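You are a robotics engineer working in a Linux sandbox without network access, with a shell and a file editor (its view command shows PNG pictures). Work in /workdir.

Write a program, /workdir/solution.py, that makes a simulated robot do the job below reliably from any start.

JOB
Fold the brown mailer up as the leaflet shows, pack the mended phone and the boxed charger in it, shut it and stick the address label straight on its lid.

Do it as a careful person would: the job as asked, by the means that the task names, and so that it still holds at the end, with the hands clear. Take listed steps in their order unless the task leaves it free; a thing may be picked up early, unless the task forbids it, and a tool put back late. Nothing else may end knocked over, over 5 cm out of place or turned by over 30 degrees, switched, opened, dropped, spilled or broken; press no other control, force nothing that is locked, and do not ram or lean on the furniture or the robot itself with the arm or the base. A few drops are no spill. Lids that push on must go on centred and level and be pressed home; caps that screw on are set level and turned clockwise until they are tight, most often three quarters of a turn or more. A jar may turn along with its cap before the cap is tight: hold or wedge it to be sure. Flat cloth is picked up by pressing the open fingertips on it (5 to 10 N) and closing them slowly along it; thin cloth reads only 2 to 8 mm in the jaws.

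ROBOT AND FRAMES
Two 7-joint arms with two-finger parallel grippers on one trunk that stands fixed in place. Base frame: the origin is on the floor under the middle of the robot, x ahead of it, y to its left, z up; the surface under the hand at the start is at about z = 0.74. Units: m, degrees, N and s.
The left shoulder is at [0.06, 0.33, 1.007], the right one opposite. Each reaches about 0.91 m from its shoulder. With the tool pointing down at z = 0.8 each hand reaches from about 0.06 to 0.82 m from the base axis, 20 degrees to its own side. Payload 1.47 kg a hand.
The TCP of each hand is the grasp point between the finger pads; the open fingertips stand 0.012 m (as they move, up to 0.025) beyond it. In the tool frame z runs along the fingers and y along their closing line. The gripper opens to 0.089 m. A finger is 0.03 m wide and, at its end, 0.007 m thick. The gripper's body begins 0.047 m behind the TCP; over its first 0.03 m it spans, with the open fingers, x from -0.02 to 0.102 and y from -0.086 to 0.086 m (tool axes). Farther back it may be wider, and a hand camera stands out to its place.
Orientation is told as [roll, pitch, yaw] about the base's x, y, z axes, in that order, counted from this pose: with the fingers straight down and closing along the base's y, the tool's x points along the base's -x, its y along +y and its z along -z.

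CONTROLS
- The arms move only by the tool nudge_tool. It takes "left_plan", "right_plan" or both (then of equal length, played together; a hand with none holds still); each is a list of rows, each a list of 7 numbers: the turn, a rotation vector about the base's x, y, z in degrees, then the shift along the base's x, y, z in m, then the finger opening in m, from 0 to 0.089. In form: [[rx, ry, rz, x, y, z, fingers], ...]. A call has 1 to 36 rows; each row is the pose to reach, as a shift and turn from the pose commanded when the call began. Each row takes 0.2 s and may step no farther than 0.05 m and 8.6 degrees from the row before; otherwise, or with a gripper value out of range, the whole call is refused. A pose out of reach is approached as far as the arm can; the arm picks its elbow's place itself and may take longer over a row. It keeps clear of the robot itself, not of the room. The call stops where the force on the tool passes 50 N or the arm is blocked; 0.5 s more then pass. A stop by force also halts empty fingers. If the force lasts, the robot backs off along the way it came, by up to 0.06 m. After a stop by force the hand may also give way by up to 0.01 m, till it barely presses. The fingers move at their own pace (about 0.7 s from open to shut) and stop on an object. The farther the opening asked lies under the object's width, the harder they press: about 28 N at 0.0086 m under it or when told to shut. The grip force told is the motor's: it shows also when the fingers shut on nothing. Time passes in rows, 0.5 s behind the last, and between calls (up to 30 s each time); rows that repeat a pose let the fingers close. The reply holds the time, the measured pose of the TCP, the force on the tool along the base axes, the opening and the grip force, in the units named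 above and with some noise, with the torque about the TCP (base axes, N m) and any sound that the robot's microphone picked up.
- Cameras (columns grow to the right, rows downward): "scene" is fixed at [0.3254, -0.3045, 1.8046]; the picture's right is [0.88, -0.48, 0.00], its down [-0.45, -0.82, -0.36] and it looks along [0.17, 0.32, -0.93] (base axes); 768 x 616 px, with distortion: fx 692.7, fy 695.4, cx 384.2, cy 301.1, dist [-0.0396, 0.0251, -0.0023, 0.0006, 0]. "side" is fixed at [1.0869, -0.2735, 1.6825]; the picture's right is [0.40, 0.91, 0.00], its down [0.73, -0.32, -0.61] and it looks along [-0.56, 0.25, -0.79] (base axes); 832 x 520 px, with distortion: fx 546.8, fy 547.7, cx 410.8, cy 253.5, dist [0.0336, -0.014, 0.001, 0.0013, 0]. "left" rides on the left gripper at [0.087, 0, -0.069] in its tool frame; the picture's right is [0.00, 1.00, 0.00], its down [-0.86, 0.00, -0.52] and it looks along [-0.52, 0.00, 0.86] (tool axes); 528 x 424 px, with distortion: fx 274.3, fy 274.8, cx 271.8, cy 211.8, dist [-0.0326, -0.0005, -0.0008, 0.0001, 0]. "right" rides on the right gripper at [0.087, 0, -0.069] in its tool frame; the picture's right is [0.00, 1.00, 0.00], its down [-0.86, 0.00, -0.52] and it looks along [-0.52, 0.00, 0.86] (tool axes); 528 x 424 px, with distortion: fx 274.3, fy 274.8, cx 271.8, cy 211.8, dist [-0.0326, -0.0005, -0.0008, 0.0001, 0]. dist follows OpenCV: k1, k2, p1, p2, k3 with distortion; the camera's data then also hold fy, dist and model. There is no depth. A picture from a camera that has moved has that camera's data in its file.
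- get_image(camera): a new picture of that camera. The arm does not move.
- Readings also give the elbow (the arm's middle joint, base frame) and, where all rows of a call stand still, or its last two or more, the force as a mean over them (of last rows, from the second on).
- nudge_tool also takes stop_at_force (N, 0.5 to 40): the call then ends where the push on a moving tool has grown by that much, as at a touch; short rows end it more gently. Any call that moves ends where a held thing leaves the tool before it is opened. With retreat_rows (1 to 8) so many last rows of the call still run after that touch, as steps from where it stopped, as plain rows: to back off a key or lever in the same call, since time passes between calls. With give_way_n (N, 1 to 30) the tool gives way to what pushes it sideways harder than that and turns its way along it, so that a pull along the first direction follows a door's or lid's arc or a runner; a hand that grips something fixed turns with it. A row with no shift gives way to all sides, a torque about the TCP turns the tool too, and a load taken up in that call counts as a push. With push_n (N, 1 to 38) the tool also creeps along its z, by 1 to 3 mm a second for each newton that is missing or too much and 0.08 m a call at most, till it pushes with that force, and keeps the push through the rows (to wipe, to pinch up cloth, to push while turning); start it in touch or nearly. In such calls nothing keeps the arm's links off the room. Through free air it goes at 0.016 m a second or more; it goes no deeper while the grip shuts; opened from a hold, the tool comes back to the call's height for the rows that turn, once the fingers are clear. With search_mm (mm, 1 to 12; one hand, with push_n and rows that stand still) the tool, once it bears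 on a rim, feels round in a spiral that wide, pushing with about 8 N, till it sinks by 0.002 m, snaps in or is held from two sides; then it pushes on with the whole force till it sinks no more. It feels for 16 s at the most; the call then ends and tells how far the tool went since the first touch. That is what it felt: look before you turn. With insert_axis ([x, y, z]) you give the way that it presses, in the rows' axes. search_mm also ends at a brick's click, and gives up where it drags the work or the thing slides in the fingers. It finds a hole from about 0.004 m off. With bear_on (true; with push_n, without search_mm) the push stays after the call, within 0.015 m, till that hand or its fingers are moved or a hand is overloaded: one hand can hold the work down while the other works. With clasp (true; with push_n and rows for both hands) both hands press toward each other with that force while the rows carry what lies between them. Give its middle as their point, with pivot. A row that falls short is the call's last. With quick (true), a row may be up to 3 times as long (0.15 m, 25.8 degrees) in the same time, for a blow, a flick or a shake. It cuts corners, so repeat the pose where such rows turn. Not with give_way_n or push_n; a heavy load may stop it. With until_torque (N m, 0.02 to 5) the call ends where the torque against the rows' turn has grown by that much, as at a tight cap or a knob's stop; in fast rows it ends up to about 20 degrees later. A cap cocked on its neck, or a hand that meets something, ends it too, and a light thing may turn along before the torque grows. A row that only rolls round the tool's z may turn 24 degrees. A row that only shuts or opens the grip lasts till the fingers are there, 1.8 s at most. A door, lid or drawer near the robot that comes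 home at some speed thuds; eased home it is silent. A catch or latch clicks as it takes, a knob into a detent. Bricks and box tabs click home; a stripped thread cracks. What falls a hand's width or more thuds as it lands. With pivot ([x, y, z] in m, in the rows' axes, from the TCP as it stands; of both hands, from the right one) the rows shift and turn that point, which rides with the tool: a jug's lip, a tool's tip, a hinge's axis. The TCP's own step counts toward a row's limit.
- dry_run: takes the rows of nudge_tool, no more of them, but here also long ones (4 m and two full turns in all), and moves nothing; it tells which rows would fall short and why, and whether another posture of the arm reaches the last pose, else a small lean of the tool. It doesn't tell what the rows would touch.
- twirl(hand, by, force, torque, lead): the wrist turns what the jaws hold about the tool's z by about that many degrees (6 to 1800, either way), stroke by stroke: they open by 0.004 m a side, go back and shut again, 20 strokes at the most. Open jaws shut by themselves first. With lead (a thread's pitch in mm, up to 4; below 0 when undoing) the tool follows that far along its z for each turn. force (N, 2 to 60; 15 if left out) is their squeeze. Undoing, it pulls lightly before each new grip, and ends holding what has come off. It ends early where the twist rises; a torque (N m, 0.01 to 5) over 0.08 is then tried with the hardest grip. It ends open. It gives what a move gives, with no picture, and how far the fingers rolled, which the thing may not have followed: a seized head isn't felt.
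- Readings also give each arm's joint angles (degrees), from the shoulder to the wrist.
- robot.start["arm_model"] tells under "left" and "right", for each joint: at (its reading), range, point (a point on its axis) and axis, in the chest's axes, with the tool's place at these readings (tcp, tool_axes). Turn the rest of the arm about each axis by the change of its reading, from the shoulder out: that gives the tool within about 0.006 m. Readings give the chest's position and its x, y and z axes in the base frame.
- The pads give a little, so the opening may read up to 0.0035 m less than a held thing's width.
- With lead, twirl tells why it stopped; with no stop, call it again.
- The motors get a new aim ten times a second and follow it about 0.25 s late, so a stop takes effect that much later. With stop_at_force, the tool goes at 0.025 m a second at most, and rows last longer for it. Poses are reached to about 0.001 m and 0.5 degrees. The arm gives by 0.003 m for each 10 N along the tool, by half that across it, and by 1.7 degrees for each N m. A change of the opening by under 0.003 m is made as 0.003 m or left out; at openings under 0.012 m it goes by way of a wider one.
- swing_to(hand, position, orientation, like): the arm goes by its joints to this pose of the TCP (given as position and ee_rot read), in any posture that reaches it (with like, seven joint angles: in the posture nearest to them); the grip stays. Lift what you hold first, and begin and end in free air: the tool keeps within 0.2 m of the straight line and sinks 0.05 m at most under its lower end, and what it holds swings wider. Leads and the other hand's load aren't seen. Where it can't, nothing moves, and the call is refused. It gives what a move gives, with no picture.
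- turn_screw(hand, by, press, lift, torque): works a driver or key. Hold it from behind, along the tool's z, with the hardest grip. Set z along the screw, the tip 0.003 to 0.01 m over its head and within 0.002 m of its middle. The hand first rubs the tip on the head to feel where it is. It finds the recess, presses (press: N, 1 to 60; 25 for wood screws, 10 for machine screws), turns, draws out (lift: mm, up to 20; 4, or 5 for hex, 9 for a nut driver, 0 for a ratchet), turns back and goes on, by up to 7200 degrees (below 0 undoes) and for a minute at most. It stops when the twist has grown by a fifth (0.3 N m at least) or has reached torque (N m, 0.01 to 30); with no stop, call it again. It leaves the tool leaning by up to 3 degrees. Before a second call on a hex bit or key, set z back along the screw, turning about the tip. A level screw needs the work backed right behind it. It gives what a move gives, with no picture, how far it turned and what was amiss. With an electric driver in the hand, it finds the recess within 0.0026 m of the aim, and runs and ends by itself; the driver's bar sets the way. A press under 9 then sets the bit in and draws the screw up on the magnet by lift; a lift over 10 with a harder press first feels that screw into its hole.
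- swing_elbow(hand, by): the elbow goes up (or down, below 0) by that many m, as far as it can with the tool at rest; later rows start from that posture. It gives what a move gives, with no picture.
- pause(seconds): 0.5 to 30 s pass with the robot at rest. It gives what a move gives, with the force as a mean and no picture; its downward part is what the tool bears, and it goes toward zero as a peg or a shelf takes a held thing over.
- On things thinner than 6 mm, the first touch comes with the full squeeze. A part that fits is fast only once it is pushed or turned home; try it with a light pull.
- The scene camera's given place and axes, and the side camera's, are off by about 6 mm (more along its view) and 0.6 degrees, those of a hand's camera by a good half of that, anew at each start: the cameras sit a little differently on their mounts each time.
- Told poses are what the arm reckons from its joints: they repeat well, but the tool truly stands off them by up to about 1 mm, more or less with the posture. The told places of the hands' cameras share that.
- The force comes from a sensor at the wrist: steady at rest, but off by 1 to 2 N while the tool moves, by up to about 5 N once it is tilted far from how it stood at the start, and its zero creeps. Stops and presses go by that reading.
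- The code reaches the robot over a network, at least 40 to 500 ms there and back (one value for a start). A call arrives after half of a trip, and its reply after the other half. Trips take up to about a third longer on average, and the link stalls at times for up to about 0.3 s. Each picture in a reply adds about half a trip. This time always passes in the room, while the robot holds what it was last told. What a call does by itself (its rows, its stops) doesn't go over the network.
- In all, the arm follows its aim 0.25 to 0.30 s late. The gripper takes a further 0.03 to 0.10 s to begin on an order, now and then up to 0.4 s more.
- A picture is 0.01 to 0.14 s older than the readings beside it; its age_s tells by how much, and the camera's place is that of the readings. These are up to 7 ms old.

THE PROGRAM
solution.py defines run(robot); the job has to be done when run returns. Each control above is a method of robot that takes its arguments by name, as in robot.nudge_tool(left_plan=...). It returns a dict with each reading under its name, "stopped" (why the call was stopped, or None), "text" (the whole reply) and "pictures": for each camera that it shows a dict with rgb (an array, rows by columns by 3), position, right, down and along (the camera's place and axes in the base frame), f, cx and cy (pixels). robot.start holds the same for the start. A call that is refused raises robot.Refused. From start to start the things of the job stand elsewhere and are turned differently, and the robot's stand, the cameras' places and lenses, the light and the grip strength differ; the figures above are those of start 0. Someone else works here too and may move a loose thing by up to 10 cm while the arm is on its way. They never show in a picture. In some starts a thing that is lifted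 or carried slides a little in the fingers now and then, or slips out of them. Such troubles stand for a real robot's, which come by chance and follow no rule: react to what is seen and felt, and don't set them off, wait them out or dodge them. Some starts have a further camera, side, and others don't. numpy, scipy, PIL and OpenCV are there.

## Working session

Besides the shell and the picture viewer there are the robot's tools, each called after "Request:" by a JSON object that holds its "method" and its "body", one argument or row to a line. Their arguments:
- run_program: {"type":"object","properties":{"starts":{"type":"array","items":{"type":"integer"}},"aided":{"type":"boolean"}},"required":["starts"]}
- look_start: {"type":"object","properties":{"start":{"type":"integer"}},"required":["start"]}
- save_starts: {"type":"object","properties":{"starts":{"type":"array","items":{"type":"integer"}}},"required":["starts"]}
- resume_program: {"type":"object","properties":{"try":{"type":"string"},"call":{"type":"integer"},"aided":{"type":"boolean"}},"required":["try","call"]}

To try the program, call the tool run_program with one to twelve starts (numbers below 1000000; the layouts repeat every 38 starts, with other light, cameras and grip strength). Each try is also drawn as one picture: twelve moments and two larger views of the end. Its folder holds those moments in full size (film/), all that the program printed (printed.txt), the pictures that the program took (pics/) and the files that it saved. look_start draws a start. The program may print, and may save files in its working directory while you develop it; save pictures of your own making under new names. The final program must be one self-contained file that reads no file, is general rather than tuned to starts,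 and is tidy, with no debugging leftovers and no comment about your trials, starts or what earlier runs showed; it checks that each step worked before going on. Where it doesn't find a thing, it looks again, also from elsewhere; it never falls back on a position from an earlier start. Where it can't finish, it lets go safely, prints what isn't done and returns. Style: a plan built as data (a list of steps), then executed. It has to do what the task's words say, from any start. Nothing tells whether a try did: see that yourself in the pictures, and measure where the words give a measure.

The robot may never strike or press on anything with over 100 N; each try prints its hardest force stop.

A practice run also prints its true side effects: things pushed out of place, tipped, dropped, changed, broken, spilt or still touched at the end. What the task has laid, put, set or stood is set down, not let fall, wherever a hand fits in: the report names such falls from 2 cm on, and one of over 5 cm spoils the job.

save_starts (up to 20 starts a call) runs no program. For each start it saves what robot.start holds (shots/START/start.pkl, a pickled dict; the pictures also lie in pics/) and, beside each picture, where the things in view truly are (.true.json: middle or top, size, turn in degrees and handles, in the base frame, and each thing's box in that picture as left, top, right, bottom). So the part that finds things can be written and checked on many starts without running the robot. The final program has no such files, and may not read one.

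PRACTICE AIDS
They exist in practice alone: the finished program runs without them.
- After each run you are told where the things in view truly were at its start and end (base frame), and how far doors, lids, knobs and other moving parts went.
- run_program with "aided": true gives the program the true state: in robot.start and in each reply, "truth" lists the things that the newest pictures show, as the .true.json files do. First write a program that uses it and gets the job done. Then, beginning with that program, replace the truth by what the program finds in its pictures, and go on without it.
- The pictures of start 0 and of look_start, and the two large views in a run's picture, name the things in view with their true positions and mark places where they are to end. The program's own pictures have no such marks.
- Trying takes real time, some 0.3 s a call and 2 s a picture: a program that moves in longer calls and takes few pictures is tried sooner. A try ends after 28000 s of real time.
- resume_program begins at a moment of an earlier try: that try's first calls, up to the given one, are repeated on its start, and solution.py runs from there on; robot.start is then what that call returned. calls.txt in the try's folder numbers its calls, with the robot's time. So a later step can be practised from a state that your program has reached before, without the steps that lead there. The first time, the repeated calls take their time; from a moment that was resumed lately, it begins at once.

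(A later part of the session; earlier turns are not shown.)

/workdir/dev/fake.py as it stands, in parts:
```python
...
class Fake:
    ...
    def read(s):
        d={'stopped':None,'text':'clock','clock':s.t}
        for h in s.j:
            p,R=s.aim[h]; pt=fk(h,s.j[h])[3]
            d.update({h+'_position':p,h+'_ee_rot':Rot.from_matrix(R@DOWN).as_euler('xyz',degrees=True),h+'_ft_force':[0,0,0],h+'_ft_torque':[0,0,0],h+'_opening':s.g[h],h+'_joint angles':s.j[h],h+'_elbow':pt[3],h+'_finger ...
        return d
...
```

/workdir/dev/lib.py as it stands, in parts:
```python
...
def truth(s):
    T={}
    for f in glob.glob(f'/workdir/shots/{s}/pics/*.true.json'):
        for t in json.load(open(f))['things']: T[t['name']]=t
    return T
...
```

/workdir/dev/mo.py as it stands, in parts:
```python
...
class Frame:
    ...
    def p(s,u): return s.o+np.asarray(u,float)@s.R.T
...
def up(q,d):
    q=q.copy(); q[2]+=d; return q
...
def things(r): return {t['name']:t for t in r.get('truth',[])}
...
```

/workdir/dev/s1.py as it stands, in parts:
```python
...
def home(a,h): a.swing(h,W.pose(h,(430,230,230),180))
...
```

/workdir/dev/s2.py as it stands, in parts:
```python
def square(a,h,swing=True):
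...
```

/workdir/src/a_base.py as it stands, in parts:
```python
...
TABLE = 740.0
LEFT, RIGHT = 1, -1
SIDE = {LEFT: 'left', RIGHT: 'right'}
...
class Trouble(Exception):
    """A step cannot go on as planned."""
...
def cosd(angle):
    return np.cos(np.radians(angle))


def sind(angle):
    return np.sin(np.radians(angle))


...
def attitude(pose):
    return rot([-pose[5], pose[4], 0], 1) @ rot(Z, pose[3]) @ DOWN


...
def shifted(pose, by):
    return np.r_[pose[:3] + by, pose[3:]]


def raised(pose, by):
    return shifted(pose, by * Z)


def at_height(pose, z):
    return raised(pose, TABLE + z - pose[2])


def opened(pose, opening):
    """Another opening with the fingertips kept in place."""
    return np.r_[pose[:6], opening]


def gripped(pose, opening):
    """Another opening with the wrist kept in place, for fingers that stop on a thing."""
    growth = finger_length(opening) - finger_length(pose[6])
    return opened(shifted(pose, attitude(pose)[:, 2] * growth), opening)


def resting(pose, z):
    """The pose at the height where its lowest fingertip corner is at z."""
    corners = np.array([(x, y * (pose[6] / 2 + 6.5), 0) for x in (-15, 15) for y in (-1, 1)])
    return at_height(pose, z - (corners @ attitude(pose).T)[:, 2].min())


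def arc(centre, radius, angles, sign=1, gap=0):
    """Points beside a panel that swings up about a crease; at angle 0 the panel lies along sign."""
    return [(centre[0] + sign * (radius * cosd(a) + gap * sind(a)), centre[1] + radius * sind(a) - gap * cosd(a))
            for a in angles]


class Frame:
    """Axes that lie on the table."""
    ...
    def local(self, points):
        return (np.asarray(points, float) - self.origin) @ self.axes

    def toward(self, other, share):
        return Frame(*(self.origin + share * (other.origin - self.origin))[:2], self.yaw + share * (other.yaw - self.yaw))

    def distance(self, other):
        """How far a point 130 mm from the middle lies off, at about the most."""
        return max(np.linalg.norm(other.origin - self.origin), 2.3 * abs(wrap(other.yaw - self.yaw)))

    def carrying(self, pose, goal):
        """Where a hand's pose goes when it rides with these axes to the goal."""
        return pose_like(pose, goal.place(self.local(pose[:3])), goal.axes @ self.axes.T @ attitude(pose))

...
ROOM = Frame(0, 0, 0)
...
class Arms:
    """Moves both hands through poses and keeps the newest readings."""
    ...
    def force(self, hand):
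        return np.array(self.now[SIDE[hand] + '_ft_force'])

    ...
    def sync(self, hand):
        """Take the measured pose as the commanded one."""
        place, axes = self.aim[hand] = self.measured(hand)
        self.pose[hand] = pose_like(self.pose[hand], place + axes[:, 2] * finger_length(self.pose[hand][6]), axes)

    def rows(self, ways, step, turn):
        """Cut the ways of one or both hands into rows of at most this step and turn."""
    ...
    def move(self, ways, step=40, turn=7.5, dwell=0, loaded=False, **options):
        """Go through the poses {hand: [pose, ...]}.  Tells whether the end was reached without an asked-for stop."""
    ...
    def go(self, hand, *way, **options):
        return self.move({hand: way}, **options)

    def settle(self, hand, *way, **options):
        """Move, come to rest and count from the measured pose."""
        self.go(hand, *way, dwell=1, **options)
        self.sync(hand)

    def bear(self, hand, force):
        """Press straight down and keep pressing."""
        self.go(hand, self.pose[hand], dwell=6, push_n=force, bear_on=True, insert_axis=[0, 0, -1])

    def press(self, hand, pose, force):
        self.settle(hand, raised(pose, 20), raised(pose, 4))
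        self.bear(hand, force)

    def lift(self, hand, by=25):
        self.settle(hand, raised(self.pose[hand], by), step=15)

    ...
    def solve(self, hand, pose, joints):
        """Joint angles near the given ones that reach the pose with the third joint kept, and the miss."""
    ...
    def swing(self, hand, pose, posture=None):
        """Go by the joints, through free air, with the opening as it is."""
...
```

```bash
cd /workdir; python3 - <<'E'
s=open('src/a_base.py').read()
s=s.replace("""            rest = rows[int(re.search(r'row (\\d+)', why).group(1)):]
""","""            rest = rows[int(re.search(r'row (\\d+)', why).group(1)) - ('left the tool' in why):]
""")
s=s.rstrip('\n')+'''

    def travel(self, hand, pose):
        """Go through free air: straight where the hand hardly turns, else by the joints."""
        if np.linalg.norm(pose[3:6] - self.pose[hand][3:6]) < 25:
            self.go(hand, pose)
        else:
            self.swing(hand, pose)

    def safe_postures(self, hand, way):
        """The postures for the first pose from which the whole way is reached clear of limits, table and side wall."""
        found = []
        for twist, bend in ((0, -50), (90, 50), (-90, 50), (170, 50), (-170, 50)):
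            chain = [[20, 10, 0, 130, twist, bend, 0]]
            for pose in way:
                joints, miss = self.solve(hand, pose, chain[-1])
                points = self.chain(hand, joints)[3]
                if (miss > 1 or joints[3] > 168 or abs(joints[4]) > 168 or abs(joints[6]) > 160
                        or not 12 < abs(joints[5]) < (120 if joints[5] > 0 else 88)
                        or len(chain) > 1 and np.abs(joints - chain[-1]).max() > 60
                        or points[3:6, 1].max() > 420 or points[5, 2] < TABLE + 90):
                    break
                chain.append(joints)
            else:
                found.append(chain[1])
        return found


'''
open('src/a_base.py','w').write(s)
E
cat > src/c_steps.py <<'E'
# ---------------------------------------------------------------- the state of the work

class Job:
    """What is known of the work, and which hand holds the mailer how."""

    def __init__(self, robot):
        self.robot, self.arms = robot, Arms(robot)
        self.sight = Sight(robot, self.arms)
        self.holding = None

    @property
    def box(self):
        return self.sight.box

    def see(self, folds=None):
        """Look at the mailer; folds are the angles that its creases are expected to have taken."""
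        self.sight.track(folds or {})
        return self.box

    def hold(self, grip=None, hand=None):
        """Have the mailer held with this grip of this hand alone, or not at all."""
        if self.holding == (grip, hand):
            return
        if self.holding:
            old_grip, old_hand = self.holding
            self.holding = None
            old_grip.release(self, old_hand)
        if grip:
            grip.take(self, hand)
            self.holding = grip, hand

    def clear(self):
        """Let go of everything, and draw both hands back along their fingers and then up."""
        arms, self.holding = self.arms, None
        for hand in SIDE:
            arms.sync(hand)
            pose = gripped(arms.pose[hand], min(89, arms.opening(hand) + 14))
            if pose[2] < TABLE + 190:
                back = shifted(pose, -60 * attitude(pose)[:, 2])
                arms.go(hand, pose, dwell=2)
                arms.settle(hand, back, at_height(back, max(190, back[2] - TABLE)), step=15)


def sided(hand, part):
    return f'{SIDE[hand]} {part}'


# ---------------------------------------------------------------- room on the table
# A zone is (points of its outline in the mailer's axes, the height from which it is taken up).

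def zone(u0, u1, v0, v1, z):
    return outline_points([(u0, v0), (u1, v0), (u1, v1), (u0, v1)], 12), z


FLAT_BLANK = [(outline_points(BLANK_OUTLINE, 12), 0)]
OPEN_TRAY = [zone(-60, 75, -226, 226, 0), zone(-60, 140, -140, 140, 30)]
SIDE_WORK = {hand: OPEN_TRAY + [zone(-100, 137, 93 * hand, 330 * hand, 24)] for hand in SIDE}
BOX_WORK = [zone(-70, 60, -100, 100, 0), zone(-70, 170, -120, 120, 40), zone(20, 125, 93, 190, 36)]


def crowding(job, frame, zones, wanted=15):
    """By how much the zones lack the wanted room from the other things when the mailer lies at this frame."""
    lack = 0
    for points, height in zones:
        points = frame.place(np.c_[points, np.zeros(len(points))])
        for place, half, top in job.sight.obstacles():
            if top > height:
                beyond = np.abs(place.local(points)[:, :2]) - half
                gaps = np.linalg.norm(np.maximum(beyond, 0), axis=1) + np.minimum(beyond.max(axis=1), 0)
                lack += max(0, wanted - gaps.min()) * (1 if height == 0 or top > 40 else 0.03)
    return lack


def roomy_place(job, zones, xs, y_range, liked):
    """The square-on place for the mailer nearest to the liked one that leaves room for the zones."""
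    places = [Frame(x, y, 0) for x in xs for y in np.arange(y_range[0], y_range[1] + 1, 5)]
    return min(places, key=lambda p: crowding(job, p, zones) + 0.02 * np.hypot(p.x - liked[0], p.y - liked[1]))


def roomy_way(job, start, goal):
    """Frames from the start to the goal, by a detour where the flat blank would brush something."""
    def way(forward, sideways, turned):
        via = Frame(start.x + forward * (goal.x - start.x), (start.y + goal.y) / 2 + sideways,
                    start.yaw + turned * (goal.yaw - start.yaw))
        return [a.toward(b, t) for a, b in ((start, via), (via, goal)) for t in (0.25, 0.5, 0.75, 1)]

    def cost(frames):
        length = sum(a.distance(b) for a, b in zip([start] + frames, frames))
        return sum(crowding(job, frame, FLAT_BLANK, 6) for frame in frames) + 0.1 * length

    return min(itertools.starmap(way, itertools.product((0.5, 0, 1), (0, -25, 25, -50, 50), (0.5, 0.15, 0.85))), key=cost)


def side_place(job, hand):
    """Where the tray lies, overhanging the table's edge, while this hand works on its side."""
    edge = job.sight.edge
    outward = np.interp(edge, (280, 380), (25, 130))
    return roomy_place(job, SIDE_WORK[hand], [edge + 28], sorted((hand * outward, -hand * 170)), (edge, -20))


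# ---------------------------------------------------------------- ways to hold the mailer

Grip = namedtuple('Grip', 'take release')


def take_base(job, hand):
    """Press the open fingers on the floor of the tray."""
    job.arms.swing(hand, job.box.pose(hand, (-10, 200, 200), 5))
    box = job.see()
    u, v = (16, 50) if hand == RIGHT else (0, 36)
    job.arms.go(hand, box.pose(hand, (-12, v, 120), 5, opening=44), box.pose(hand, (-8, v, 75), 5, opening=44))
    job.arms.press(hand, resting(box.pose(hand, (u, v, 3), 5, opening=44), 3), 20)
    job.see()


def release_base(job, hand):
    box = job.box
    job.arms.lift(hand)
    job.arms.go(hand, box.pose(hand, (-10, 40, 75), 5, opening=44), box.pose(hand, (-15, 50, 120), 5, opening=44),
                box.pose(hand, (-15, 200, 180), 5))


def take_ears(job, hand):
    """Press down on both ears of one side and draw them together, which stands the long walls upright."""
    arms = job.arms
    arms.swing(hand, job.box.pose(hand, (-10, 200, 200), 270))
    box = job.see()

    def at(u, v, z, opening):
        return box.pose(hand, (u, v, z), 270, opening=opening)

    arms.settle(hand, at(-25, 100, 150, 58), at(-10, 97, 85, 58), at(0, 96, 70, 58))
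    arms.go(hand, at(-3, 97, 52, 58), step=5, dwell=1)
    arms.go(hand, at(-3, 97, 46, 46), at(-4, 96, 41, 34), step=2, dwell=2)
    arms.go(hand, at(-4, 95, 36, 22), at(-5, 92, 33, 16), at(-5, 92, 33, 16), at(-5, 82, 30, 16), step=2, dwell=2)
    arms.sync(hand)
    arms.bear(hand, 26)
    job.see({'front wall': 90, 'back wall': 86, sided(hand, 'front ear'): 92, sided(hand, 'back ear'): 90})


def release_ears(job, hand):
    box, arms = job.box, job.arms
    arms.sync(hand)
    arms.go(hand, raised(arms.pose[hand], 30), box.pose(hand, (-10, 90, 100), 270, opening=16),
            box.pose(hand, (-25, 110, 160), 270), box.pose(hand, (-20, 200, 200), 270), step=25)


def take_side_wall(job, hand):
    """Pinch a finished double wall from above."""
    arms = job.arms
    arms.travel(hand, job.box.pose(hand, (-10, 170, 170), 180, opening=40))
    box = job.see()
    arms.go(hand, *[box.pose(hand, (0, 90, z), 180, opening=40) for z in (130, 38)], dwell=1)
    arms.go(hand, box.pose(hand, (0, 90, 38)), dwell=3)
    arms.go(hand, box.pose(hand, (0, 90, 32)), step=3, dwell=1)
    if not 6 < arms.opening(hand) < 14:
        raise Trouble('the side wall is not between the fingers')
    job.see()


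def release_side_wall(job, hand):
    arms, box = job.arms, job.box
    arms.go(hand, raised(arms.pose[hand], 5))
    arms.go(hand, opened(arms.pose[hand], 36), dwell=2)
    arms.go(hand, box.pose(hand, (-4, 90, 130), opening=36), box.pose(hand, (-20, 170, 170), 200, opening=36))


def take_front_wall(job, hand):
    """Pinch the front wall from above."""
    arms = job.arms
    arms.travel(hand, job.box.pose(hand, (-45, 170, 170), 270, opening=30))
    box = job.see()
    arms.go(hand, *[box.pose(hand, at, 270, opening=30) for at in ((-56, 130, 130), (-52, 55, 100), (-52, 55, 38))], dwell=1)
    arms.go(hand, box.pose(hand, (-52, 55, 38), 270), dwell=3)
    arms.go(hand, box.pose(hand, (-52, 55, 32), 270), step=3, dwell=1)
    if not 1.2 < arms.opening(hand) < 6:
        raise Trouble('the front wall is not between the fingers')
    job.see()


def release_front_wall(job, hand):
    arms = job.arms
    arms.go(hand, raised(arms.pose[hand], 5))
    arms.go(hand, opened(arms.pose[hand], 24), dwell=2)
    arms.go(hand, raised(arms.pose[hand], 60), job.box.pose(hand, (-50, 150, 150), 270, opening=24))


BASE = Grip(take_base, release_base)
EARS = Grip(take_ears, release_ears)
SIDE_WALL = Grip(take_side_wall, release_side_wall)
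FRONT_WALL = Grip(take_front_wall, release_front_wall)


# ---------------------------------------------------------------- moving the mailer

def drag_blank(job):
    """Drag the flat blank with two fingertips until its front wall overhangs the table's edge."""
    arms, edge = job.arms, job.sight.edge
    liked = min(side_place(job, LEFT).y, np.interp(edge, (380, 480), (-20, -110)))
    goal = roomy_place(job, FLAT_BLANK, [edge + 80], (-170, np.interp(edge, (280, 380), (25, 90))), (edge, liked))
    for hand in SIDE:
        arms.travel(hand, ROOM.pose(hand, (job.box.x, 150 + hand * job.box.y, 190), opening=0))
    hover = None
    for _ in range(9):
        start = job.see()
        if abs(start.x - goal.x) < 3 and abs(start.y - goal.y) < 10 and abs(start.yaw) < 1.3:
            return
        across = Frame(*start.place((25, 0, 0))[:2], start.yaw / 2)
        touch = {hand: across.pose(hand, (0, 100, 7)) for hand in SIDE}
        if hover is None or hover.distance(start) > 15:
            hover = start
            arms.move({h: [at_height(arms.pose[h], 110), at_height(touch[h], 110), at_height(touch[h], 45)] for h in SIDE}, dwell=1)
            continue
        arms.move({h: [raised(touch[h], 20), touch[h]] for h in SIDE}, dwell=1)
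        arms.move({h: [touch[h]] for h in SIDE}, dwell=4, push_n=6)
        way = [start.toward(frame, 1.1) for frame in roomy_way(job, start, goal)]
        arms.move({h: [start.carrying(arms.pose[h], frame) for frame in way] for h in SIDE}, step=6, turn=3, dwell=1, push_n=6)
        arms.move({h: [raised(arms.pose[h], 42)] for h in SIDE}, dwell=1)
        for hand in SIDE:
            arms.sync(hand)
        hover = job.sight.box = goal
    raise Trouble('the blank does not follow the fingers')


def slide_tray(job, goal):
    """Slide the tray with the hand that presses on its floor."""
    def there():
        return abs(job.box.x - goal.x) < 2.5 and abs(job.box.y - goal.y) < 12 and abs(job.box.yaw - goal.yaw) < 1.2

    arms, hand = job.arms, job.holding[1]
    if there():
        return
    arms.sync(hand)
    arms.go(hand, arms.pose[hand], dwell=5, push_n=9)
    for _ in range(5):
        start = job.box
        aim = start.toward(goal, min(1.1, 70 / start.distance(goal)))
        arms.go(hand, start.carrying(arms.pose[hand], aim), step=4, turn=1, dwell=2, push_n=9)
        job.sight.box = start.toward(aim, 0.9)
        job.see()
        if there():
            break
    arms.bear(hand, 14)
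    job.see()
    if abs(job.box.x - goal.x) > 6 or abs(job.box.yaw - goal.yaw) > 4:
        raise Trouble('the tray does not follow the fingers')


def carry_box(job):
    """Set the box back from the edge by its front wall, to where there is room to finish it."""
    arms, edge = job.arms, job.sight.edge
    xs = np.arange(max(edge + 65, 450), 561, 10)
    goal = roomy_place(job, BOX_WORK, xs, (-130, 60), (500, -25))
    job.hold(FRONT_WALL, RIGHT)
    start = job.box
    end = start.carrying(arms.pose[RIGHT], goal)
    arms.go(RIGHT, raised(arms.pose[RIGHT], 4), raised(start.carrying(arms.pose[RIGHT], Frame(start.x + 15, goal.y, 0)), 4),
            raised(end, 4), step=12, dwell=1, loaded=True)
    arms.go(RIGHT, end, dwell=1)
    job.sight.box = goal
    if job.see().distance(goal) > 15:
        raise Trouble('the box is not where it was carried to')


# ---------------------------------------------------------------- folding

def scoop(box, hand, u, v, z, yaw=175, outward=0):
    """Shut fingers that slope up toward the robot, to get under card that overhangs the table's edge."""
    return box.pose(hand, (u, v, z), yaw, (-45, outward), point=(15, 0, 0))


def crease_back_wall(job):
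    """Hold the back wall down and lift the floor; with the floor laid down again the back wall stays aslant."""
    arms = job.arms
    drag_blank(job)
    box = job.box
    arms.move({h: [at_height(arms.pose[h], 110)] for h in SIDE})
    arms.swing(LEFT, scoop(box, LEFT, -70, 42, 110))
    hold = resting(box.pose(RIGHT, (92, 50, 3), 180, (10, 0), 50), 3)
    arms.move({RIGHT: [raised(hold, 100), raised(hold, 20)],
               LEFT: [scoop(box, LEFT, -110, 42, 60), scoop(box, LEFT, -125, 42, 30)]})
    arms.press(RIGHT, hold, 20)
    box = job.see()

    def under(points):
        return [scoop(box, LEFT, u, 42, z) for u, z in points]

    arms.settle(LEFT, *under([(-125, -17)]))
    arms.go(LEFT, *under([(-99, -17)]), dwell=1)
    arms.go(LEFT, *under(arc((51.5, 1.5), 148, range(0, 96, 5), -1, 1.5)), step=15, dwell=1)
    arms.go(LEFT, *under(arc((51.5, 1.5), 148, range(90, 29, -6), -1, 1.5) + [(-125, 70)]), step=20)
    arms.lift(RIGHT, 30)
    down = [(92, 150)] + arc((51.5, 1.5), 85, range(60, 4, -5), -1, -8)
    arms.move({RIGHT: [box.pose(RIGHT, (u, 50, z)) for u, z in down], LEFT: [arms.pose[LEFT], *under([(-125, 30)])]},
              step=20, dwell=1)
    arms.lift(RIGHT, 40)
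    arms.move({RIGHT: [at_height(arms.pose[RIGHT], 150), box.pose(RIGHT, (40, 170, 190))],
               LEFT: [at_height(arms.pose[LEFT], 110), *under([(-70, 115)])]})


def stand_back_wall(job):
    """Bend the back wall far over the floor, so that it springs back to upright."""
    arms, box = job.arms, job.box
    arms.swing(RIGHT, box.pose(RIGHT, (150, 104, 200), 270))
    arms.swing(LEFT, box.pose(LEFT, (-50, 20, 130), -85, (-55, 0)))
    hold = resting(box.pose(LEFT, (-30, -20, 3), -85, (-55, 0)), 3)
    arms.go(LEFT, raised(hold, 40))
    arms.press(LEFT, hold, 22)
    box = job.see()

    def at(u, v, z):
        return box.pose(RIGHT, (u, v, z), 270)

    def on_wing(angle):
        return at(65.5 + 151 * cosd(angle), 104, 151 * sind(angle) - np.interp(angle, (50, 90), (32, 17)))

    def on_back(angle, radius=134, v=104):
        return at(59.5 + radius * cosd(angle), v, radius * sind(angle) + 2)

    arms.settle(RIGHT, at(194, 104, 140), at(200, 104, 55))
    arms.go(RIGHT, *map(on_wing, range(37, 90, 4)), *map(on_back, range(93, 130, 4)),
            on_back(128, 100, 60), on_back(130, 54, 25), step=15, dwell=1)
    arms.go(RIGHT, at(25, 25, 43), at(15, 25, 30), step=12, dwell=1)
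    arms.go(RIGHT, at(10, 25, 30), step=1, dwell=6, push_n=28)
    arms.go(RIGHT, at(18, 25, 38), at(35, 25, 50), at(70, 25, 55), at(150, 25, 55), at(150, 104, 130), step=20)
    arms.go(RIGHT, at(140, 200, 200), at(0, 210, 200))
    arms.lift(LEFT)
    arms.go(LEFT, box.pose(LEFT, (-70, 20, 130), -85, (-55, 0)))


def stand_front_wall(job):
    """Scoop the front wall up at the table's edge and bend it over the floor."""
    arms = job.arms
    arms.travel(LEFT, scoop(job.box, LEFT, -75, 42, 115))
    arms.go(LEFT, scoop(job.box, LEFT, -125, 42, 40))
    job.hold(BASE, RIGHT)
    slide_tray(job, Frame(job.sight.edge + 80, job.box.y, 0)) if abs(job.box.x - job.sight.edge - 82) > 7 else None
    box = job.box

    def under(points):
        return [scoop(box, LEFT, u, 42, z) for u, z in points]

    arms.settle(LEFT, *under([(-125, 40), (-125, -17)]))
    arms.go(LEFT, *under([(-97, -17), (-97, 10)] + arc((-51.5, 1.5), 50, range(25, 134, 6), -1, 2)), step=12, dwell=1)
    arms.go(LEFT, shifted(arms.pose[LEFT], (6, 0, -5)), step=1, dwell=4, push_n=24, insert_axis=[0, 0, -1])
    arms.go(LEFT, *under(arc((-51.5, 1.5), 50, range(125, 64, -15), -1, 2) + [(-110, 70), (-95, 95)]),
            box.pose(LEFT, (-70, 110, 130), 175, (-20, 0)), box.pose(LEFT, (-20, 200, 180)))


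def fold_ear(job, hand, end):
    """Push one ear (end: -1 front, 1 back) far into the tray from the side, so that it springs back to square."""
    arms = job.arms
    job.hold(BASE, -hand)
    slide_tray(job, side_place(job, hand))
    box, dodge = job.box, 20 if end > 0 else 0

    def at(inward, v, z=31, away=0):
        return box.pose(hand, (end * (51.5 - inward), v, z), 100 + away, (-away, 55 - away / 6), point=(15, 0, 0))

    if arms.pose[hand][2] > TABLE + 100:
        arms.travel(hand, box.pose(hand, (-11.5, 190, 160), 100, (0, 55), point=(15, 0, 0)))
    arms.go(hand, at(-30, 150, 70 if end < 0 else 80), at(-30, 150, 50), at(-32, 127), dwell=1)
    arms.go(hand, at(-8, 127), at(10, 124), at(24, 110, 34), at(34, 91, 38, dodge / 4), at(35, 73, 37, dodge * 0.6),
            at(27, 62, 34, dodge), at(15, 56, 31, dodge), step=10, dwell=2)
    arms.go(hand, at(27, 62, 34, dodge), at(35, 74, 35, dodge * 0.6), at(38, 84, 80, dodge * 0.6), at(38, 150, 80), step=20)


def raise_side(job, hand):
    """Scoop one side's flap up at the table's edge, so that it stays aslant."""
    arms = job.arms
    job.hold(BASE, -hand)
    slide_tray(job, side_place(job, hand))
    box = job.box

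    def at(u, v, z):
        return scoop(box, hand, u, v, z, 170, -14)

    def lifting(angles):
        return [at(-36, v, z - 14) for v, z in arc((93.3, 1.5), 53, angles, 1, 6)]

    if arms.pose[hand][2] < TABLE + 100:
        arms.go(hand, box.pose(hand, (-11.5, 190, 160), 100, (0, 55), point=(15, 0, 0)))
    arms.travel(hand, at(-30, 150, 135))
    arms.settle(hand, at(-60, 146, 80), at(-66, 146, 30), at(-66, 146, -17))
    arms.go(hand, at(-38, 146, -17), *lifting(range(5, 81, 5)), step=10, dwell=1)
    arms.go(hand, *lifting((70, 55, 40, 25)), at(-75, 146, 20), at(-75, 140, 80), at(-60, 140, 150), step=25)


def roll_side(job, hand, grip):
    """Raise one outer wall, roll the inner wall over the ears and press its tab into the slot."""
    arms = job.arms
    job.hold(grip, -hand)
    box = job.box

    def pushing(v, z, lean, opening):
        """The inner fingertip is at (v, z)."""
        return box.pose(hand, (6, v, z), 180, (0, lean), opening, (0, -opening / 2, 0))

    def straddling(angle, radius, outer):
        """One finger lies on the outer wall at this height, the other is at this angle and radius from its top."""
        inner, outer = np.array([93.3 - radius * sind(angle), 62.5 + radius * cosd(angle)]), np.array([95, outer])
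        gap = inner - outer
        return box.pose(hand, (6, *(inner + outer) / 2), 180, (0, np.degrees(np.arctan2(gap[1], -gap[0]))), np.hypot(*gap))

    def on_outer_wall(lean, height, opening):
        at = (6, 93.3 + height * sind(lean) + 1.5 * cosd(lean), 1.5 + height * cosd(lean) - 1.5 * sind(lean))
        return box.pose(hand, at, 180, (0, lean), opening, (0, -opening / 2, 0))

    def inside(z, v, lean=0, opening=89, yaw=200, u=12):
        return box.pose(hand, (u, v, z), yaw, (0, lean), opening, (15, opening / 2, 0))

    def entering(v, z, lean, opening):
        return box.pose(hand, (6, v + opening / 2 * cosd(lean), z - opening / 2 * sind(lean)), 180, (0, lean), opening)

    arms.travel(hand, entering(215, 150, 40, 0))
    arms.go(hand, entering(235, 100, 40, 0), entering(228, 32, 40, 0))
    arms.go(hand, *itertools.starmap(entering, ((208, 35, 40, 0), (196, 56, 42, 0), (174, 82, 48, 10), (152, 99, 54, 25),
                                                (128, 106, 60, 45), (104, 96, 60, 45), (78, 86, 60, 45))), step=12, dwell=1)
    arms.go(hand, *itertools.starmap(straddling, ((60, 30, 45), (90, 30, 45), (105, 30, 41), (120, 30, 39), (135, 31, 38),
                                                  (146, 30, 38))), step=6, turn=6, dwell=1)
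    job.note('first push')
    # Squeezing the free end toward the outer wall moves the bend from the top crease into the inner one.
    arms.go(hand, on_outer_wall(2, 42, 45), on_outer_wall(8, 50, 80), on_outer_wall(20, 55, 80), step=10)
    arms.go(hand, on_outer_wall(20, 55, 68), gripped(on_outer_wall(20, 55, 63), 52), step=3, dwell=3)
    job.note('squeezed')
    arms.go(hand, gripped(on_outer_wall(20, 48, 63), 57), gripped(on_outer_wall(20, 30, 62), 56),
            gripped(on_outer_wall(20, 16, 58), 52), step=6, dwell=1)
    job.note('dragged')
    arms.go(hand, on_outer_wall(20, 24, 60), on_outer_wall(20, 26, 80), step=5, dwell=1)
    arms.go(hand, on_outer_wall(20, 52, 82), straddling(68, 75, 50), straddling(45, 66, 48), straddling(45, 45, 46), step=12, dwell=1)
    arms.go(hand, straddling(75, 44, 45), straddling(100, 41, 43), step=8, dwell=1)
    arms.go(hand, straddling(120, 37, 40), straddling(135, 33, 38), straddling(146, 30, 38), step=6, turn=6, dwell=1)
    job.note('second push')
    # The inner finger leads the tab over the slot while the open hand's knuckle presses on the ridge.
    arms.go(hand, inside(37, 77, 0, 30, 180, 22), inside(37, 77, 0, 55, 185, 20), inside(34, 77), inside(22, 78, -3),
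            inside(18, 87, -7), inside(15, 94, -8), step=7, turn=4, dwell=2)
    clicks = arms.clicks
    for depth in (-2, -8, -13, -17):
        arms.go(hand, inside(depth, 95, -8), step=3, dwell=1)
        job.note('lock')
        if arms.clicks > clicks or arms.force(hand)[2] > 41:
            break
    arms.go(hand, inside(4, 88, -4), inside(20, 78), step=6)
    arms.settle(hand, inside(40, 76), inside(90, 76), inside(160, 120), box.pose(hand, (-20, 180, 180), 200, opening=89), step=25)


def fold_wing(job, hand):
    """Sweep one wing of the lid forward and pinch it flat on the lid; it springs back to square."""
    arms = job.arms
    job.hold(FRONT_WALL, -hand)
    arms.travel(hand, job.box.pose(hand, (-45, 170, 170), 270, opening=30))
    box, lid = job.box, 55

    def at(u, v, z, opening=0, point=(0, 0, 0)):
        return box.pose(hand, (u, v, z), 270, (0, 52), opening, point)

    def sweeping(angle, radius=36, behind=9):
        u = lid - radius * sind(angle) + 2 * cosd(angle) + 6.5 * (angle < 90)
        opening = max(lid + behind - u, 0)
        return at(u, 82 + radius * cosd(angle) + 2 * sind(angle), 124, opening, (-15, -opening / 2, 0))

    arms.go(hand, at(20, 175, 175), at(lid + 20, 170, 150), at(lid + 20, 118, 124, point=(-15, 0, 0)), dwell=1)
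    arms.go(hand, *map(sweeping, range(0, 121, 20)), step=10, dwell=1)
    arms.go(hand, sweeping(135, 34, 6), sweeping(150, 33, 4), at(lid - 1.5, 52, 124, point=(-15, 0, 0)), step=8, dwell=4)
    arms.go(hand, sweeping(150, 33, 5), sweeping(130, 34), sweeping(105, 40), sweeping(80, 45), at(25, 150, 160, 50), step=14)
    arms.go(hand, box.pose(hand, (0, 170, 200), 270, (0, 20), 40))


def on_lid(lid, radius, gap=0):
    """The (u, z) of a point of the lid at this angle (0: upright, 90: shut), or this far off its outer face."""
    return np.array([52 - radius * sind(lid) + gap * cosd(lid), 62.5 + radius * cosd(lid) + gap * sind(lid)])


def fold_tuck(job):
    """Pinch the tuck flap and bend it, while the lid is swung back out of the way of the packing."""
    arms = job.arms
    job.hold(FRONT_WALL, LEFT)
    box = job.box

    def at(lid, tuck, opening=0):
        u, z = on_lid(lid, 100) + (1.2, 0) + 18 * np.array([-sind(lid + tuck), cosd(lid + tuck)])
        return box.pose(RIGHT, (u, 45, z), 270, (-lid - tuck, 0), opening)

    def between(start, end, count):
        return [at(*angles) for angles in np.linspace(start, end, count + 1)[1:]]

    arms.travel(RIGHT, box.pose(RIGHT, (20, 170, 250), 270, (0, 20), 40))
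    arms.go(RIGHT, raised(at(-2, 0, 40), 60), at(-2, 0, 40), dwell=1)
    arms.go(RIGHT, at(-2, 0), dwell=4)
    if not 1.2 < arms.opening(RIGHT) < 6:
        raise Trouble('the tuck flap is not between the fingers')
    arms.go(RIGHT, *between((-2, 0), (-50, 50), 5), *between((-50, 50), (-95, 112), 5), step=12, dwell=1)
    arms.go(RIGHT, *between((-95, 112), (-50, 60), 4), step=15)
    arms.go(RIGHT, at(-50, 60, 30), dwell=2)
    arms.go(RIGHT, shifted(arms.pose[RIGHT], (-10, 0, 60)), box.pose(RIGHT, (20, 200, 220), 270, opening=30))


# ---------------------------------------------------------------- packing

def grasp_for(place, width_axis):
    """The fingertips' yaw and lean for closing along an axis at a place; far places are reached with a lean."""
    yaw = (width_axis - 160) % 180 + 70
    outward = np.array([place.x, place.y]) - RIGHT_SHOULDER
    need = np.degrees(max(0, np.linalg.norm(outward) - 685) / 270)
    along = np.array([cosd(yaw), sind(yaw)])
    share = along @ outward / np.linalg.norm(outward)
    return yaw, -np.clip(need / share, -18, 18), abs(share)


def set_down(arms, hand, lowest, opening):
    """Lower what the hand holds until it is borne, and open the fingers."""
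    arms.go(hand, at_height(arms.pose[hand], lowest), step=4, loaded=True, stop_at_force=3)
    arms.go(hand, raised(arms.pose[hand], 1))
    arms.go(hand, gripped(arms.pose[hand], opening), dwell=2)


def pack(job, name, floor):
    """Take a thing from where it lies and lay it in the middle of the box, on what is this high."""
    arms, sight, size = job.arms, job.sight, THINGS[name].size
    job.hold()
    place, foot = sight.find(name)
    for _ in range(5):
        width = min(size[:2])
        yaw, lean, _ = grasp_for(place, place.yaw + 90)

        def above(z, opening):
            return np.array([place.x, place.y, TABLE + z, yaw, lean * cosd(yaw), lean * sind(yaw), opening])

        seen = place
        arms.go(RIGHT, at_height(arms.pose[RIGHT], max(120, arms.pose[RIGHT][2] - TABLE)), above(120, width + 26), above(55, width + 26), dwell=1)
        place, foot = sight.find(name)
        if np.hypot(place.x - seen.x, place.y - seen.y) < 10:
            break
    yaw, lean, _ = grasp_for(place, place.yaw + 90)
    bite = 5 + 15 * sind(abs(lean))
    arms.go(RIGHT, above(45, width + 22), above(foot + bite, width + 22), step=15, dwell=1)
    arms.go(RIGHT, gripped(above(foot + bite, width), width - 12), dwell=3)
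    if abs(arms.opening(RIGHT) - width) > 5:
        raise Trouble(f'the {name} is not between the fingers')
    box = job.box
    turn = 90 if yaw < 180 else 270

    def in_box(u, v, z, opening=width - 12):
        frame = Frame(*box.place((u, v, 0))[:2], box.yaw + turn)
        return gripped(frame.pose(LEFT, (0, 0, z + bite), 180, (lean, 0), width) - (0, 0, 0, 180, 0, 0, 0), opening)

    arms.go(RIGHT, at_height(arms.pose[RIGHT], 40 + bite), step=15, loaded=True)
    arms.go(RIGHT, in_box(-25, -190, 40), in_box(-25, -180, 90), in_box(-25, 0, 90), in_box(0, 0, 75), step=25, loaded=True, dwell=1)
    box = job.see()
    if abs(arms.opening(RIGHT) - width) > 5:
        raise Trouble(f'the {name} has slipped out')
    arms.go(RIGHT, in_box(0, 0, 75), in_box(0, 0, floor + 14), step=15, loaded=True)
    set_down(arms, RIGHT, floor + bite - 5, width + 8)
    arms.go(RIGHT, raised(arms.pose[RIGHT], 20), in_box(-10, 0, 115, width + 8), in_box(-25, -200, 150, width + 8), step=25)


# ---------------------------------------------------------------- shutting

def shut_lid(job):
    """Fork lid and tuck flap, fold the flap under, lead it in behind the front wall and press the lid home."""
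    arms = job.arms
    job.hold()
    arms.travel(RIGHT, job.box.pose(RIGHT, (-25, 200, 170), 270, opening=44))
    box = job.see()

    def fork(lid, tuck, lean=0, opening=None):
        """The front finger lies on the tuck flap, the rear one on the lid or at this opening from the front one."""
        flap = lid + tuck
        normal, across = np.array([cosd(flap), sind(flap)]), np.array([cosd(lean), -sind(lean)])
        clear = 1.5 + max(0, 6.5 * across @ normal, 12.5 * across @ normal - 9 * sind(flap + lean))
        front = on_lid(lid, 100) + 37 * np.array([-sind(flap), cosd(flap)]) + clear * normal
        if opening is None:
            outer = np.array([cosd(lid), sind(lid)])
            opening = (on_lid(lid, 0, 1.5) - front) @ outer / (across @ outer)
        u, z = front + across * opening / 2
        return box.pose(RIGHT, (u, -25, z), 270, (lean, np.interp(lid, (-40, -3), (25, 0))), opening)

    def leading(front, lid, radius=56):
        rear = on_lid(lid, radius, 1.5)
        gap, (u, z) = rear - front, (rear + front) / 2
        return box.pose(RIGHT, (u, -25, z), 270, (-np.degrees(np.arctan2(gap[1], gap[0])), 0), np.hypot(*gap))

    def backstop(u, v, z):
        return box.pose(LEFT, (u, v, z), 180, (0, 50), point=(-15, 0, 0))

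    start = fork(-49, 56, 0, 44)
    arms.move({RIGHT: [box.pose(RIGHT, (110, 190, 200), 270, (0, 25), 44), box.pose(RIGHT, (175, 150, 170), 270, (0, 25), 44),
                       shifted(start, 15 * box.axes[:, 0]), start],
               LEFT: [box.pose(LEFT, (0, 200, 170), 200, (0, 20)), backstop(70, 180, 135)]})
    arms.go(RIGHT, *[fork(lid, tuck, 0, 44) for lid, tuck in ((-40, 57), (-30, 61), (-15, 70), (-5, 82), (-2, 100), (0, 118))],
            step=14, dwell=1)
    arms.go(RIGHT, fork(10, 118, 0, 44))
    arms.go(LEFT, backstop(70, 117, 85), backstop(64, 40, 28), backstop(54, 40, 28), dwell=1)
    arms.go(RIGHT, fork(12, 118, 0, 41), fork(15, 120), fork(22, 120), fork(30, 120), step=10, dwell=1)
    arms.go(RIGHT, fork(40, 120, -2), fork(46, 120, -7), fork(52, 119, -11), step=8, dwell=1)
    arms.go(RIGHT, fork(57, 118, -15), leading((-40, 74), 66), leading((-43, 70), 75), step=5, turn=4, dwell=1)
    arms.go(RIGHT, leading((-54, 69), 82), leading((-68, 66), 88, 60), step=5, turn=4, dwell=1)
    pressed = raised(arms.pose[RIGHT], -12)
    arms.go(RIGHT, pressed, pressed, raised(pressed, 14), step=3)
    arms.move({RIGHT: [raised(pressed, 40), box.pose(RIGHT, (0, 170, 170), 270, opening=70)],
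               LEFT: [backstop(66, 40, 28), backstop(70, 170, 135)]}, step=20, dwell=1)


# ---------------------------------------------------------------- labelling

def pinching(frame, slant, u, z, opening=0):
    """The left hand at the near edge of a label that lies in this frame; a slanting hand takes a corner."""
    v = 20 if slant == 0 else -np.sign(slant) * (42 - 15 * cosd(slant))
    edge = Frame(*frame.place((-14 - max(0, 15 * sind(abs(slant)) - 6), v, 0))[:2], frame.yaw + slant)
    return edge.pose(LEFT, (u + 14, 0, z), 270, (-50, 0), opening, (0, -opening / 2, 0))


def stick_label(job):
    """Peel the label off its feeder, lay it on the middle of the lid and rub it down."""
    arms = job.arms
    job.hold()
    arms.go(LEFT, job.box.pose(LEFT, (20, 200, 190), 180, opening=0))
    label, _ = job.sight.find('label')
    box = job.box
    for slant in (0, 10, -10, 20, -20, 30, 40, 50):
        picks = arms.safe_postures(LEFT, [pinching(label, slant, *at) for at in ((-45, 125), (-50, 62), (-14, 62))])
        lays = arms.safe_postures(LEFT, [pinching(box, slant, *at) for at in ((-10, 130), (-11, 69), (-60, 95))])
        if picks and lays:
            break
    else:
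        raise Trouble('the label cannot be reached')
    pick, lay = min(itertools.product(picks, lays), key=lambda pair: np.abs(pair[0] - pair[1]).max())
    job.note(f'slant {slant} {pick.round()} {lay.round()}')
    arms.swing(LEFT, pinching(label, slant, -45, 125), pick)
    arms.go(LEFT, pinching(label, slant, -50, 62, 30), pinching(label, slant, -14, 62, 30), step=15, dwell=1)
    arms.go(LEFT, pinching(label, slant, -14, 72, 24), pinching(label, slant, -14, 80, 14), step=4, dwell=1)
    arms.go(LEFT, pinching(label, slant, -14, 80), dwell=4)
    arms.go(LEFT, pinching(label, slant, -22, 92), pinching(label, slant, -45, 125), step=5, dwell=1)
    arms.swing(LEFT, pinching(box, slant, -10, 130), lay)

    def rubbing(u, v, z):
        return box.pose(RIGHT, (u, v, z), 180, (0, 45), point=(0, -6.5, 0))

    arms.go(RIGHT, rubbing(40, 150, 130))
    box = job.see()
    arms.go(LEFT, pinching(box, slant, -4, 92), step=10, dwell=1)
    job.note('near')
    arms.go(LEFT, *[pinching(box, slant, u, z) for u, z in ((-4, 86), (-8, 78), (-11.5, 69))], step=3, dwell=1)
    arms.go(RIGHT, rubbing(15, 25, 85), rubbing(15, 25, 68), dwell=1)
    arms.go(RIGHT, rubbing(15, 25, 54), step=3, dwell=1)
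    arms.go(LEFT, pinching(box, slant, -11.5, 69, 20), dwell=2)
    arms.go(LEFT, pinching(box, slant, -30, 70, 20), step=4)
    arms.go(LEFT, pinching(box, slant, -60, 95, 20), pinching(box, slant, -40, 150, 20), step=15)
    arms.go(RIGHT, rubbing(15, 25, 75), step=10)
    arms.swing(LEFT, box.pose(LEFT, (20, 200, 190)))
    for v in (-36, -18, 0, 18, 36):
        for u in (10, -10):
            arms.go(RIGHT, rubbing(u, v, 70), rubbing(u, v, 64), rubbing(u, v, 58), rubbing(u, v, 58), rubbing(u, v, 70), step=6)
    arms.go(RIGHT, rubbing(15, 25, 90), rubbing(30, 140, 130), dwell=1)


# ---------------------------------------------------------------- the plan

def survey(job):
    """Look at the flat blank from several sides, which also trues up the cameras, and find the other things."""
    arms = job.arms
    for hand in SIDE:
        arms.swing(hand, ROOM.pose(hand, (430, 230, 230)))
    job.sight.survey(arms)


# folds: {crease: (the angle expected after the step, the least that counts as done)}
Step = namedtuple('Step', 'name action arguments folds tries', defaults=((), {}, 3))


def side_steps(hand):
    return [
        Step(f'fold the {SIDE[hand]} front ear in', fold_ear, (hand, -1), {sided(hand, 'front ear'): (85, 70)}),
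        Step(f'fold the {SIDE[hand]} back ear in', fold_ear, (hand, 1), {sided(hand, 'back ear'): (78, 68)}),
        Step(f'raise the {SIDE[hand]} side', raise_side, (hand,), {sided(hand, 'outer wall'): (38, 25)}),
    ]


def double_wall(hand):
    return {sided(hand, 'outer wall'): (90, 83), sided(hand, 'wall top'): (94, 80), sided(hand, 'inner wall'): (86, 75)}


PLAN = [
    Step('find the things', survey),
    Step('crease the back wall', crease_back_wall, (), {'back wall': (45, 30)}),
    Step('stand the back wall up', stand_back_wall, (), {'back wall': (76, 65)}),
    Step('stand the front wall up', stand_front_wall, (), {'front wall': (76, 62)}),
    *side_steps(LEFT),
    *side_steps(RIGHT),
    Step('roll the right wall down and lock it', roll_side, (RIGHT, EARS), double_wall(RIGHT)),
    Step('roll the left wall down and lock it', roll_side, (LEFT, SIDE_WALL), double_wall(LEFT)),
    Step('set the box back from the edge', carry_box),
    Step('fold the left wing', fold_wing, (LEFT,), {'left lid wing': (93, 84)}),
    Step('fold the right wing', fold_wing, (RIGHT,), {'right lid wing': (93, 84)}),
    Step('fold the tuck flap', fold_tuck, (), {'tuck flap': (56, 40), 'lid': (-49, -70)}),
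    Step('pack the phone', pack, ('phone', 3)),
    Step('pack the charger', pack, ('charger', 19)),
    Step('shut the lid', shut_lid, (), {'lid': (91, 85), 'tuck flap': (88, 75)}),
    Step('stick the label on', stick_label),
]


def attempt(job, step):
    """Do a step once and check it.  Returns what is amiss, or None."""
    try:
        step.action(job, *step.arguments)
        job.see({name: expected for name, (expected, _) in step.folds.items()})
    except (Trouble, job.robot.Refused) as trouble:
        job.clear()
        return str(trouble)
    short = [name for name, (_, least) in step.folds.items() if job.sight.folds[name] < least]
    return 'not folded far enough: ' + ', '.join(short) if short else None


def run(robot):
    job = Job(robot)
    for index, step in enumerate(PLAN):
        for _ in range(step.tries):
            amiss = attempt(job, step)
            print(f'{step.name}: {amiss or "done"}')
            if not amiss:
                break
        else:
            job.clear()
            print('Not done:', '; '.join(rest.name for rest in PLAN[index:]))
            return
E
python3 - <<'E'
import sys; sys.path.insert(0,'/workdir/dev')
from lib import *
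for s in (3,7,8,9,10,11,13,20):
    T=truth(s); b=T['yellow job board']; a=np.radians(b['yaw']); R=np.array([[np.cos(a),-np.sin(a)],[np.sin(a),np.cos(a)]])
    print(s,b['size'],b['yaw'],[(np.round((np.array(T[n]['centre'][:2])-b['centre'][:2])@R*1000),T[n]['yaw'],T[n]['size']) for n in('mended phone','boxed charger')])
for s in (0,1,2,4,11):
    T=truth(s); b=T['address label']; a=np.radians(b['yaw']+90); R=np.array([[np.cos(a),-np.sin(a)],[np.sin(a),np.cos(a)]]); f=T['label feeder']
    print(s,b['size'],b['yaw'],np.round((np.array(f['centre'][:2])-b['centre'][:2])@R*1000),f['size'],f['yaw'],f.get('foot_top_z'),b.get('foot_top_z'))
E
grep -h "^## \(laid\|free\|held\|bent\|up\)" runs/044_start5/printed.txt | head -12
```

```text
3 [0.106, 0.26, 0.006] -120.0 [(array([ 1., 55.]), -120.0, [0.058, 0.128, 0.016]), (array([  0., -62.]), -120.0, [0.07, 0.036, 0.02])]
7 [0.106, 0.26, 0.006] 72.0 [(array([-1., 54.]), 72.0, [0.058, 0.128, 0.016]), (array([  0., -62.]), 72.0, [0.07, 0.036, 0.02])]
8 [0.106, 0.26, 0.006] 38.0 [(array([ 0., 56.]), 38.0, [0.058, 0.128, 0.016]), (array([ -1., -61.]), 38.0, [0.07, 0.036, 0.02])]
9 [0.106, 0.26, 0.006] 155.0 [(array([-0., 55.]), 155.0, [0.058, 0.128, 0.016]), (array([  1., -63.]), 155.0, [0.07, 0.036, 0.02])]
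10 [0.106, 0.26, 0.006] 0.0 [(array([ 0., 55.]), 0.0, [0.058, 0.128, 0.016]), (array([  0., -62.]), 0.0, [0.07, 0.036, 0.02])]
11 [0.106, 0.26, 0.006] -105.0 [(array([ 1., 55.]), -105.0, [0.058, 0.128, 0.016]), (array([  0., -62.]), -105.0, [0.07, 0.036, 0.02])]
13 [0.106, 0.26, 0.006] -76.0 [(array([-1., 55.]), -76.0, [0.058, 0.128, 0.016]), (array([  0., -62.]), -76.0, [0.07, 0.036, 0.02])]
20 [0.106, 0.26, 0.006] -86.0 [(array([-0., 55.]), -86.0, [0.058, 0.128, 0.016]), (array([ -1., -62.]), -86.0, [0.07, 0.036, 0.02])]
0 [0.089, 0.046, 0.0] -96.0 [60. -1.] [0.12, 0.118, 0.075] -96.0 [0.74, 0.815] [0.815, 0.816]
1 [0.089, 0.046, 0.0] -61.0 [61.  1.] [0.12, 0.118, 0.075] -61.0 [0.74, 0.815] [0.815, 0.816]
2 [0.089, 0.046, 0.0] -86.0 [60.  1.] [0.12, 0.118, 0.075] -86.0 [0.74, 0.815] [0.815, 0.816]
4 [0.089, 0.046, 0.0] -61.0 [60.  0.] [0.12, 0.118, 0.075] -61.0 [0.74, 0.815] [0.815, 0.816]
11 [0.089, 0.046, 0.0] -56.0 [60. -1.] [0.12, 0.118, 0.075] -56.0 [0.74, 0.815] [0.815, 0.816]
## held [0.514, 0.002, 0.742] -90.0 0 
## up [0.528, 0.006, 0.773] -91.0 37 B=37
## laid [0.515, 0.006, 0.742] -92.0 0 B=35
## held [0.516, 0.005, 0.741] -92.0 0 B=34
## bent [0.517, 0.004, 0.741] -92.0 0 B=147 lid=-14 lbe=-28 rbe=-28
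## free [0.516, 0.003, 0.741] -92.0 0 B=80 lbe=-11 rbe=-11
## held [0.516, 0.005, 0.741] -92.0 0 B=78 lbe=-11 rbe=-11
## bent [0.52, 0.006, 0.741] -93.0 0 F=141 B=78 lfe=-13 rfe=-13 lbe=-11 rbe=-11
## free [0.52, 0.006, 0.741] -93.0 0 F=76 B=78 lbe=-11 rbe=-11
## held [0.458, -0.019, 0.741] -91.0 0 F=76 B=74 lbe=-11 rbe=-11
## free [0.458, -0.019, 0.741] -91.0 0 F=76 B=68 rbe=-11
## free [0.479, -0.027, 0.741] -104.0 0 F=76 B=69 lfe=10 lbe=77 rbe=-11
```

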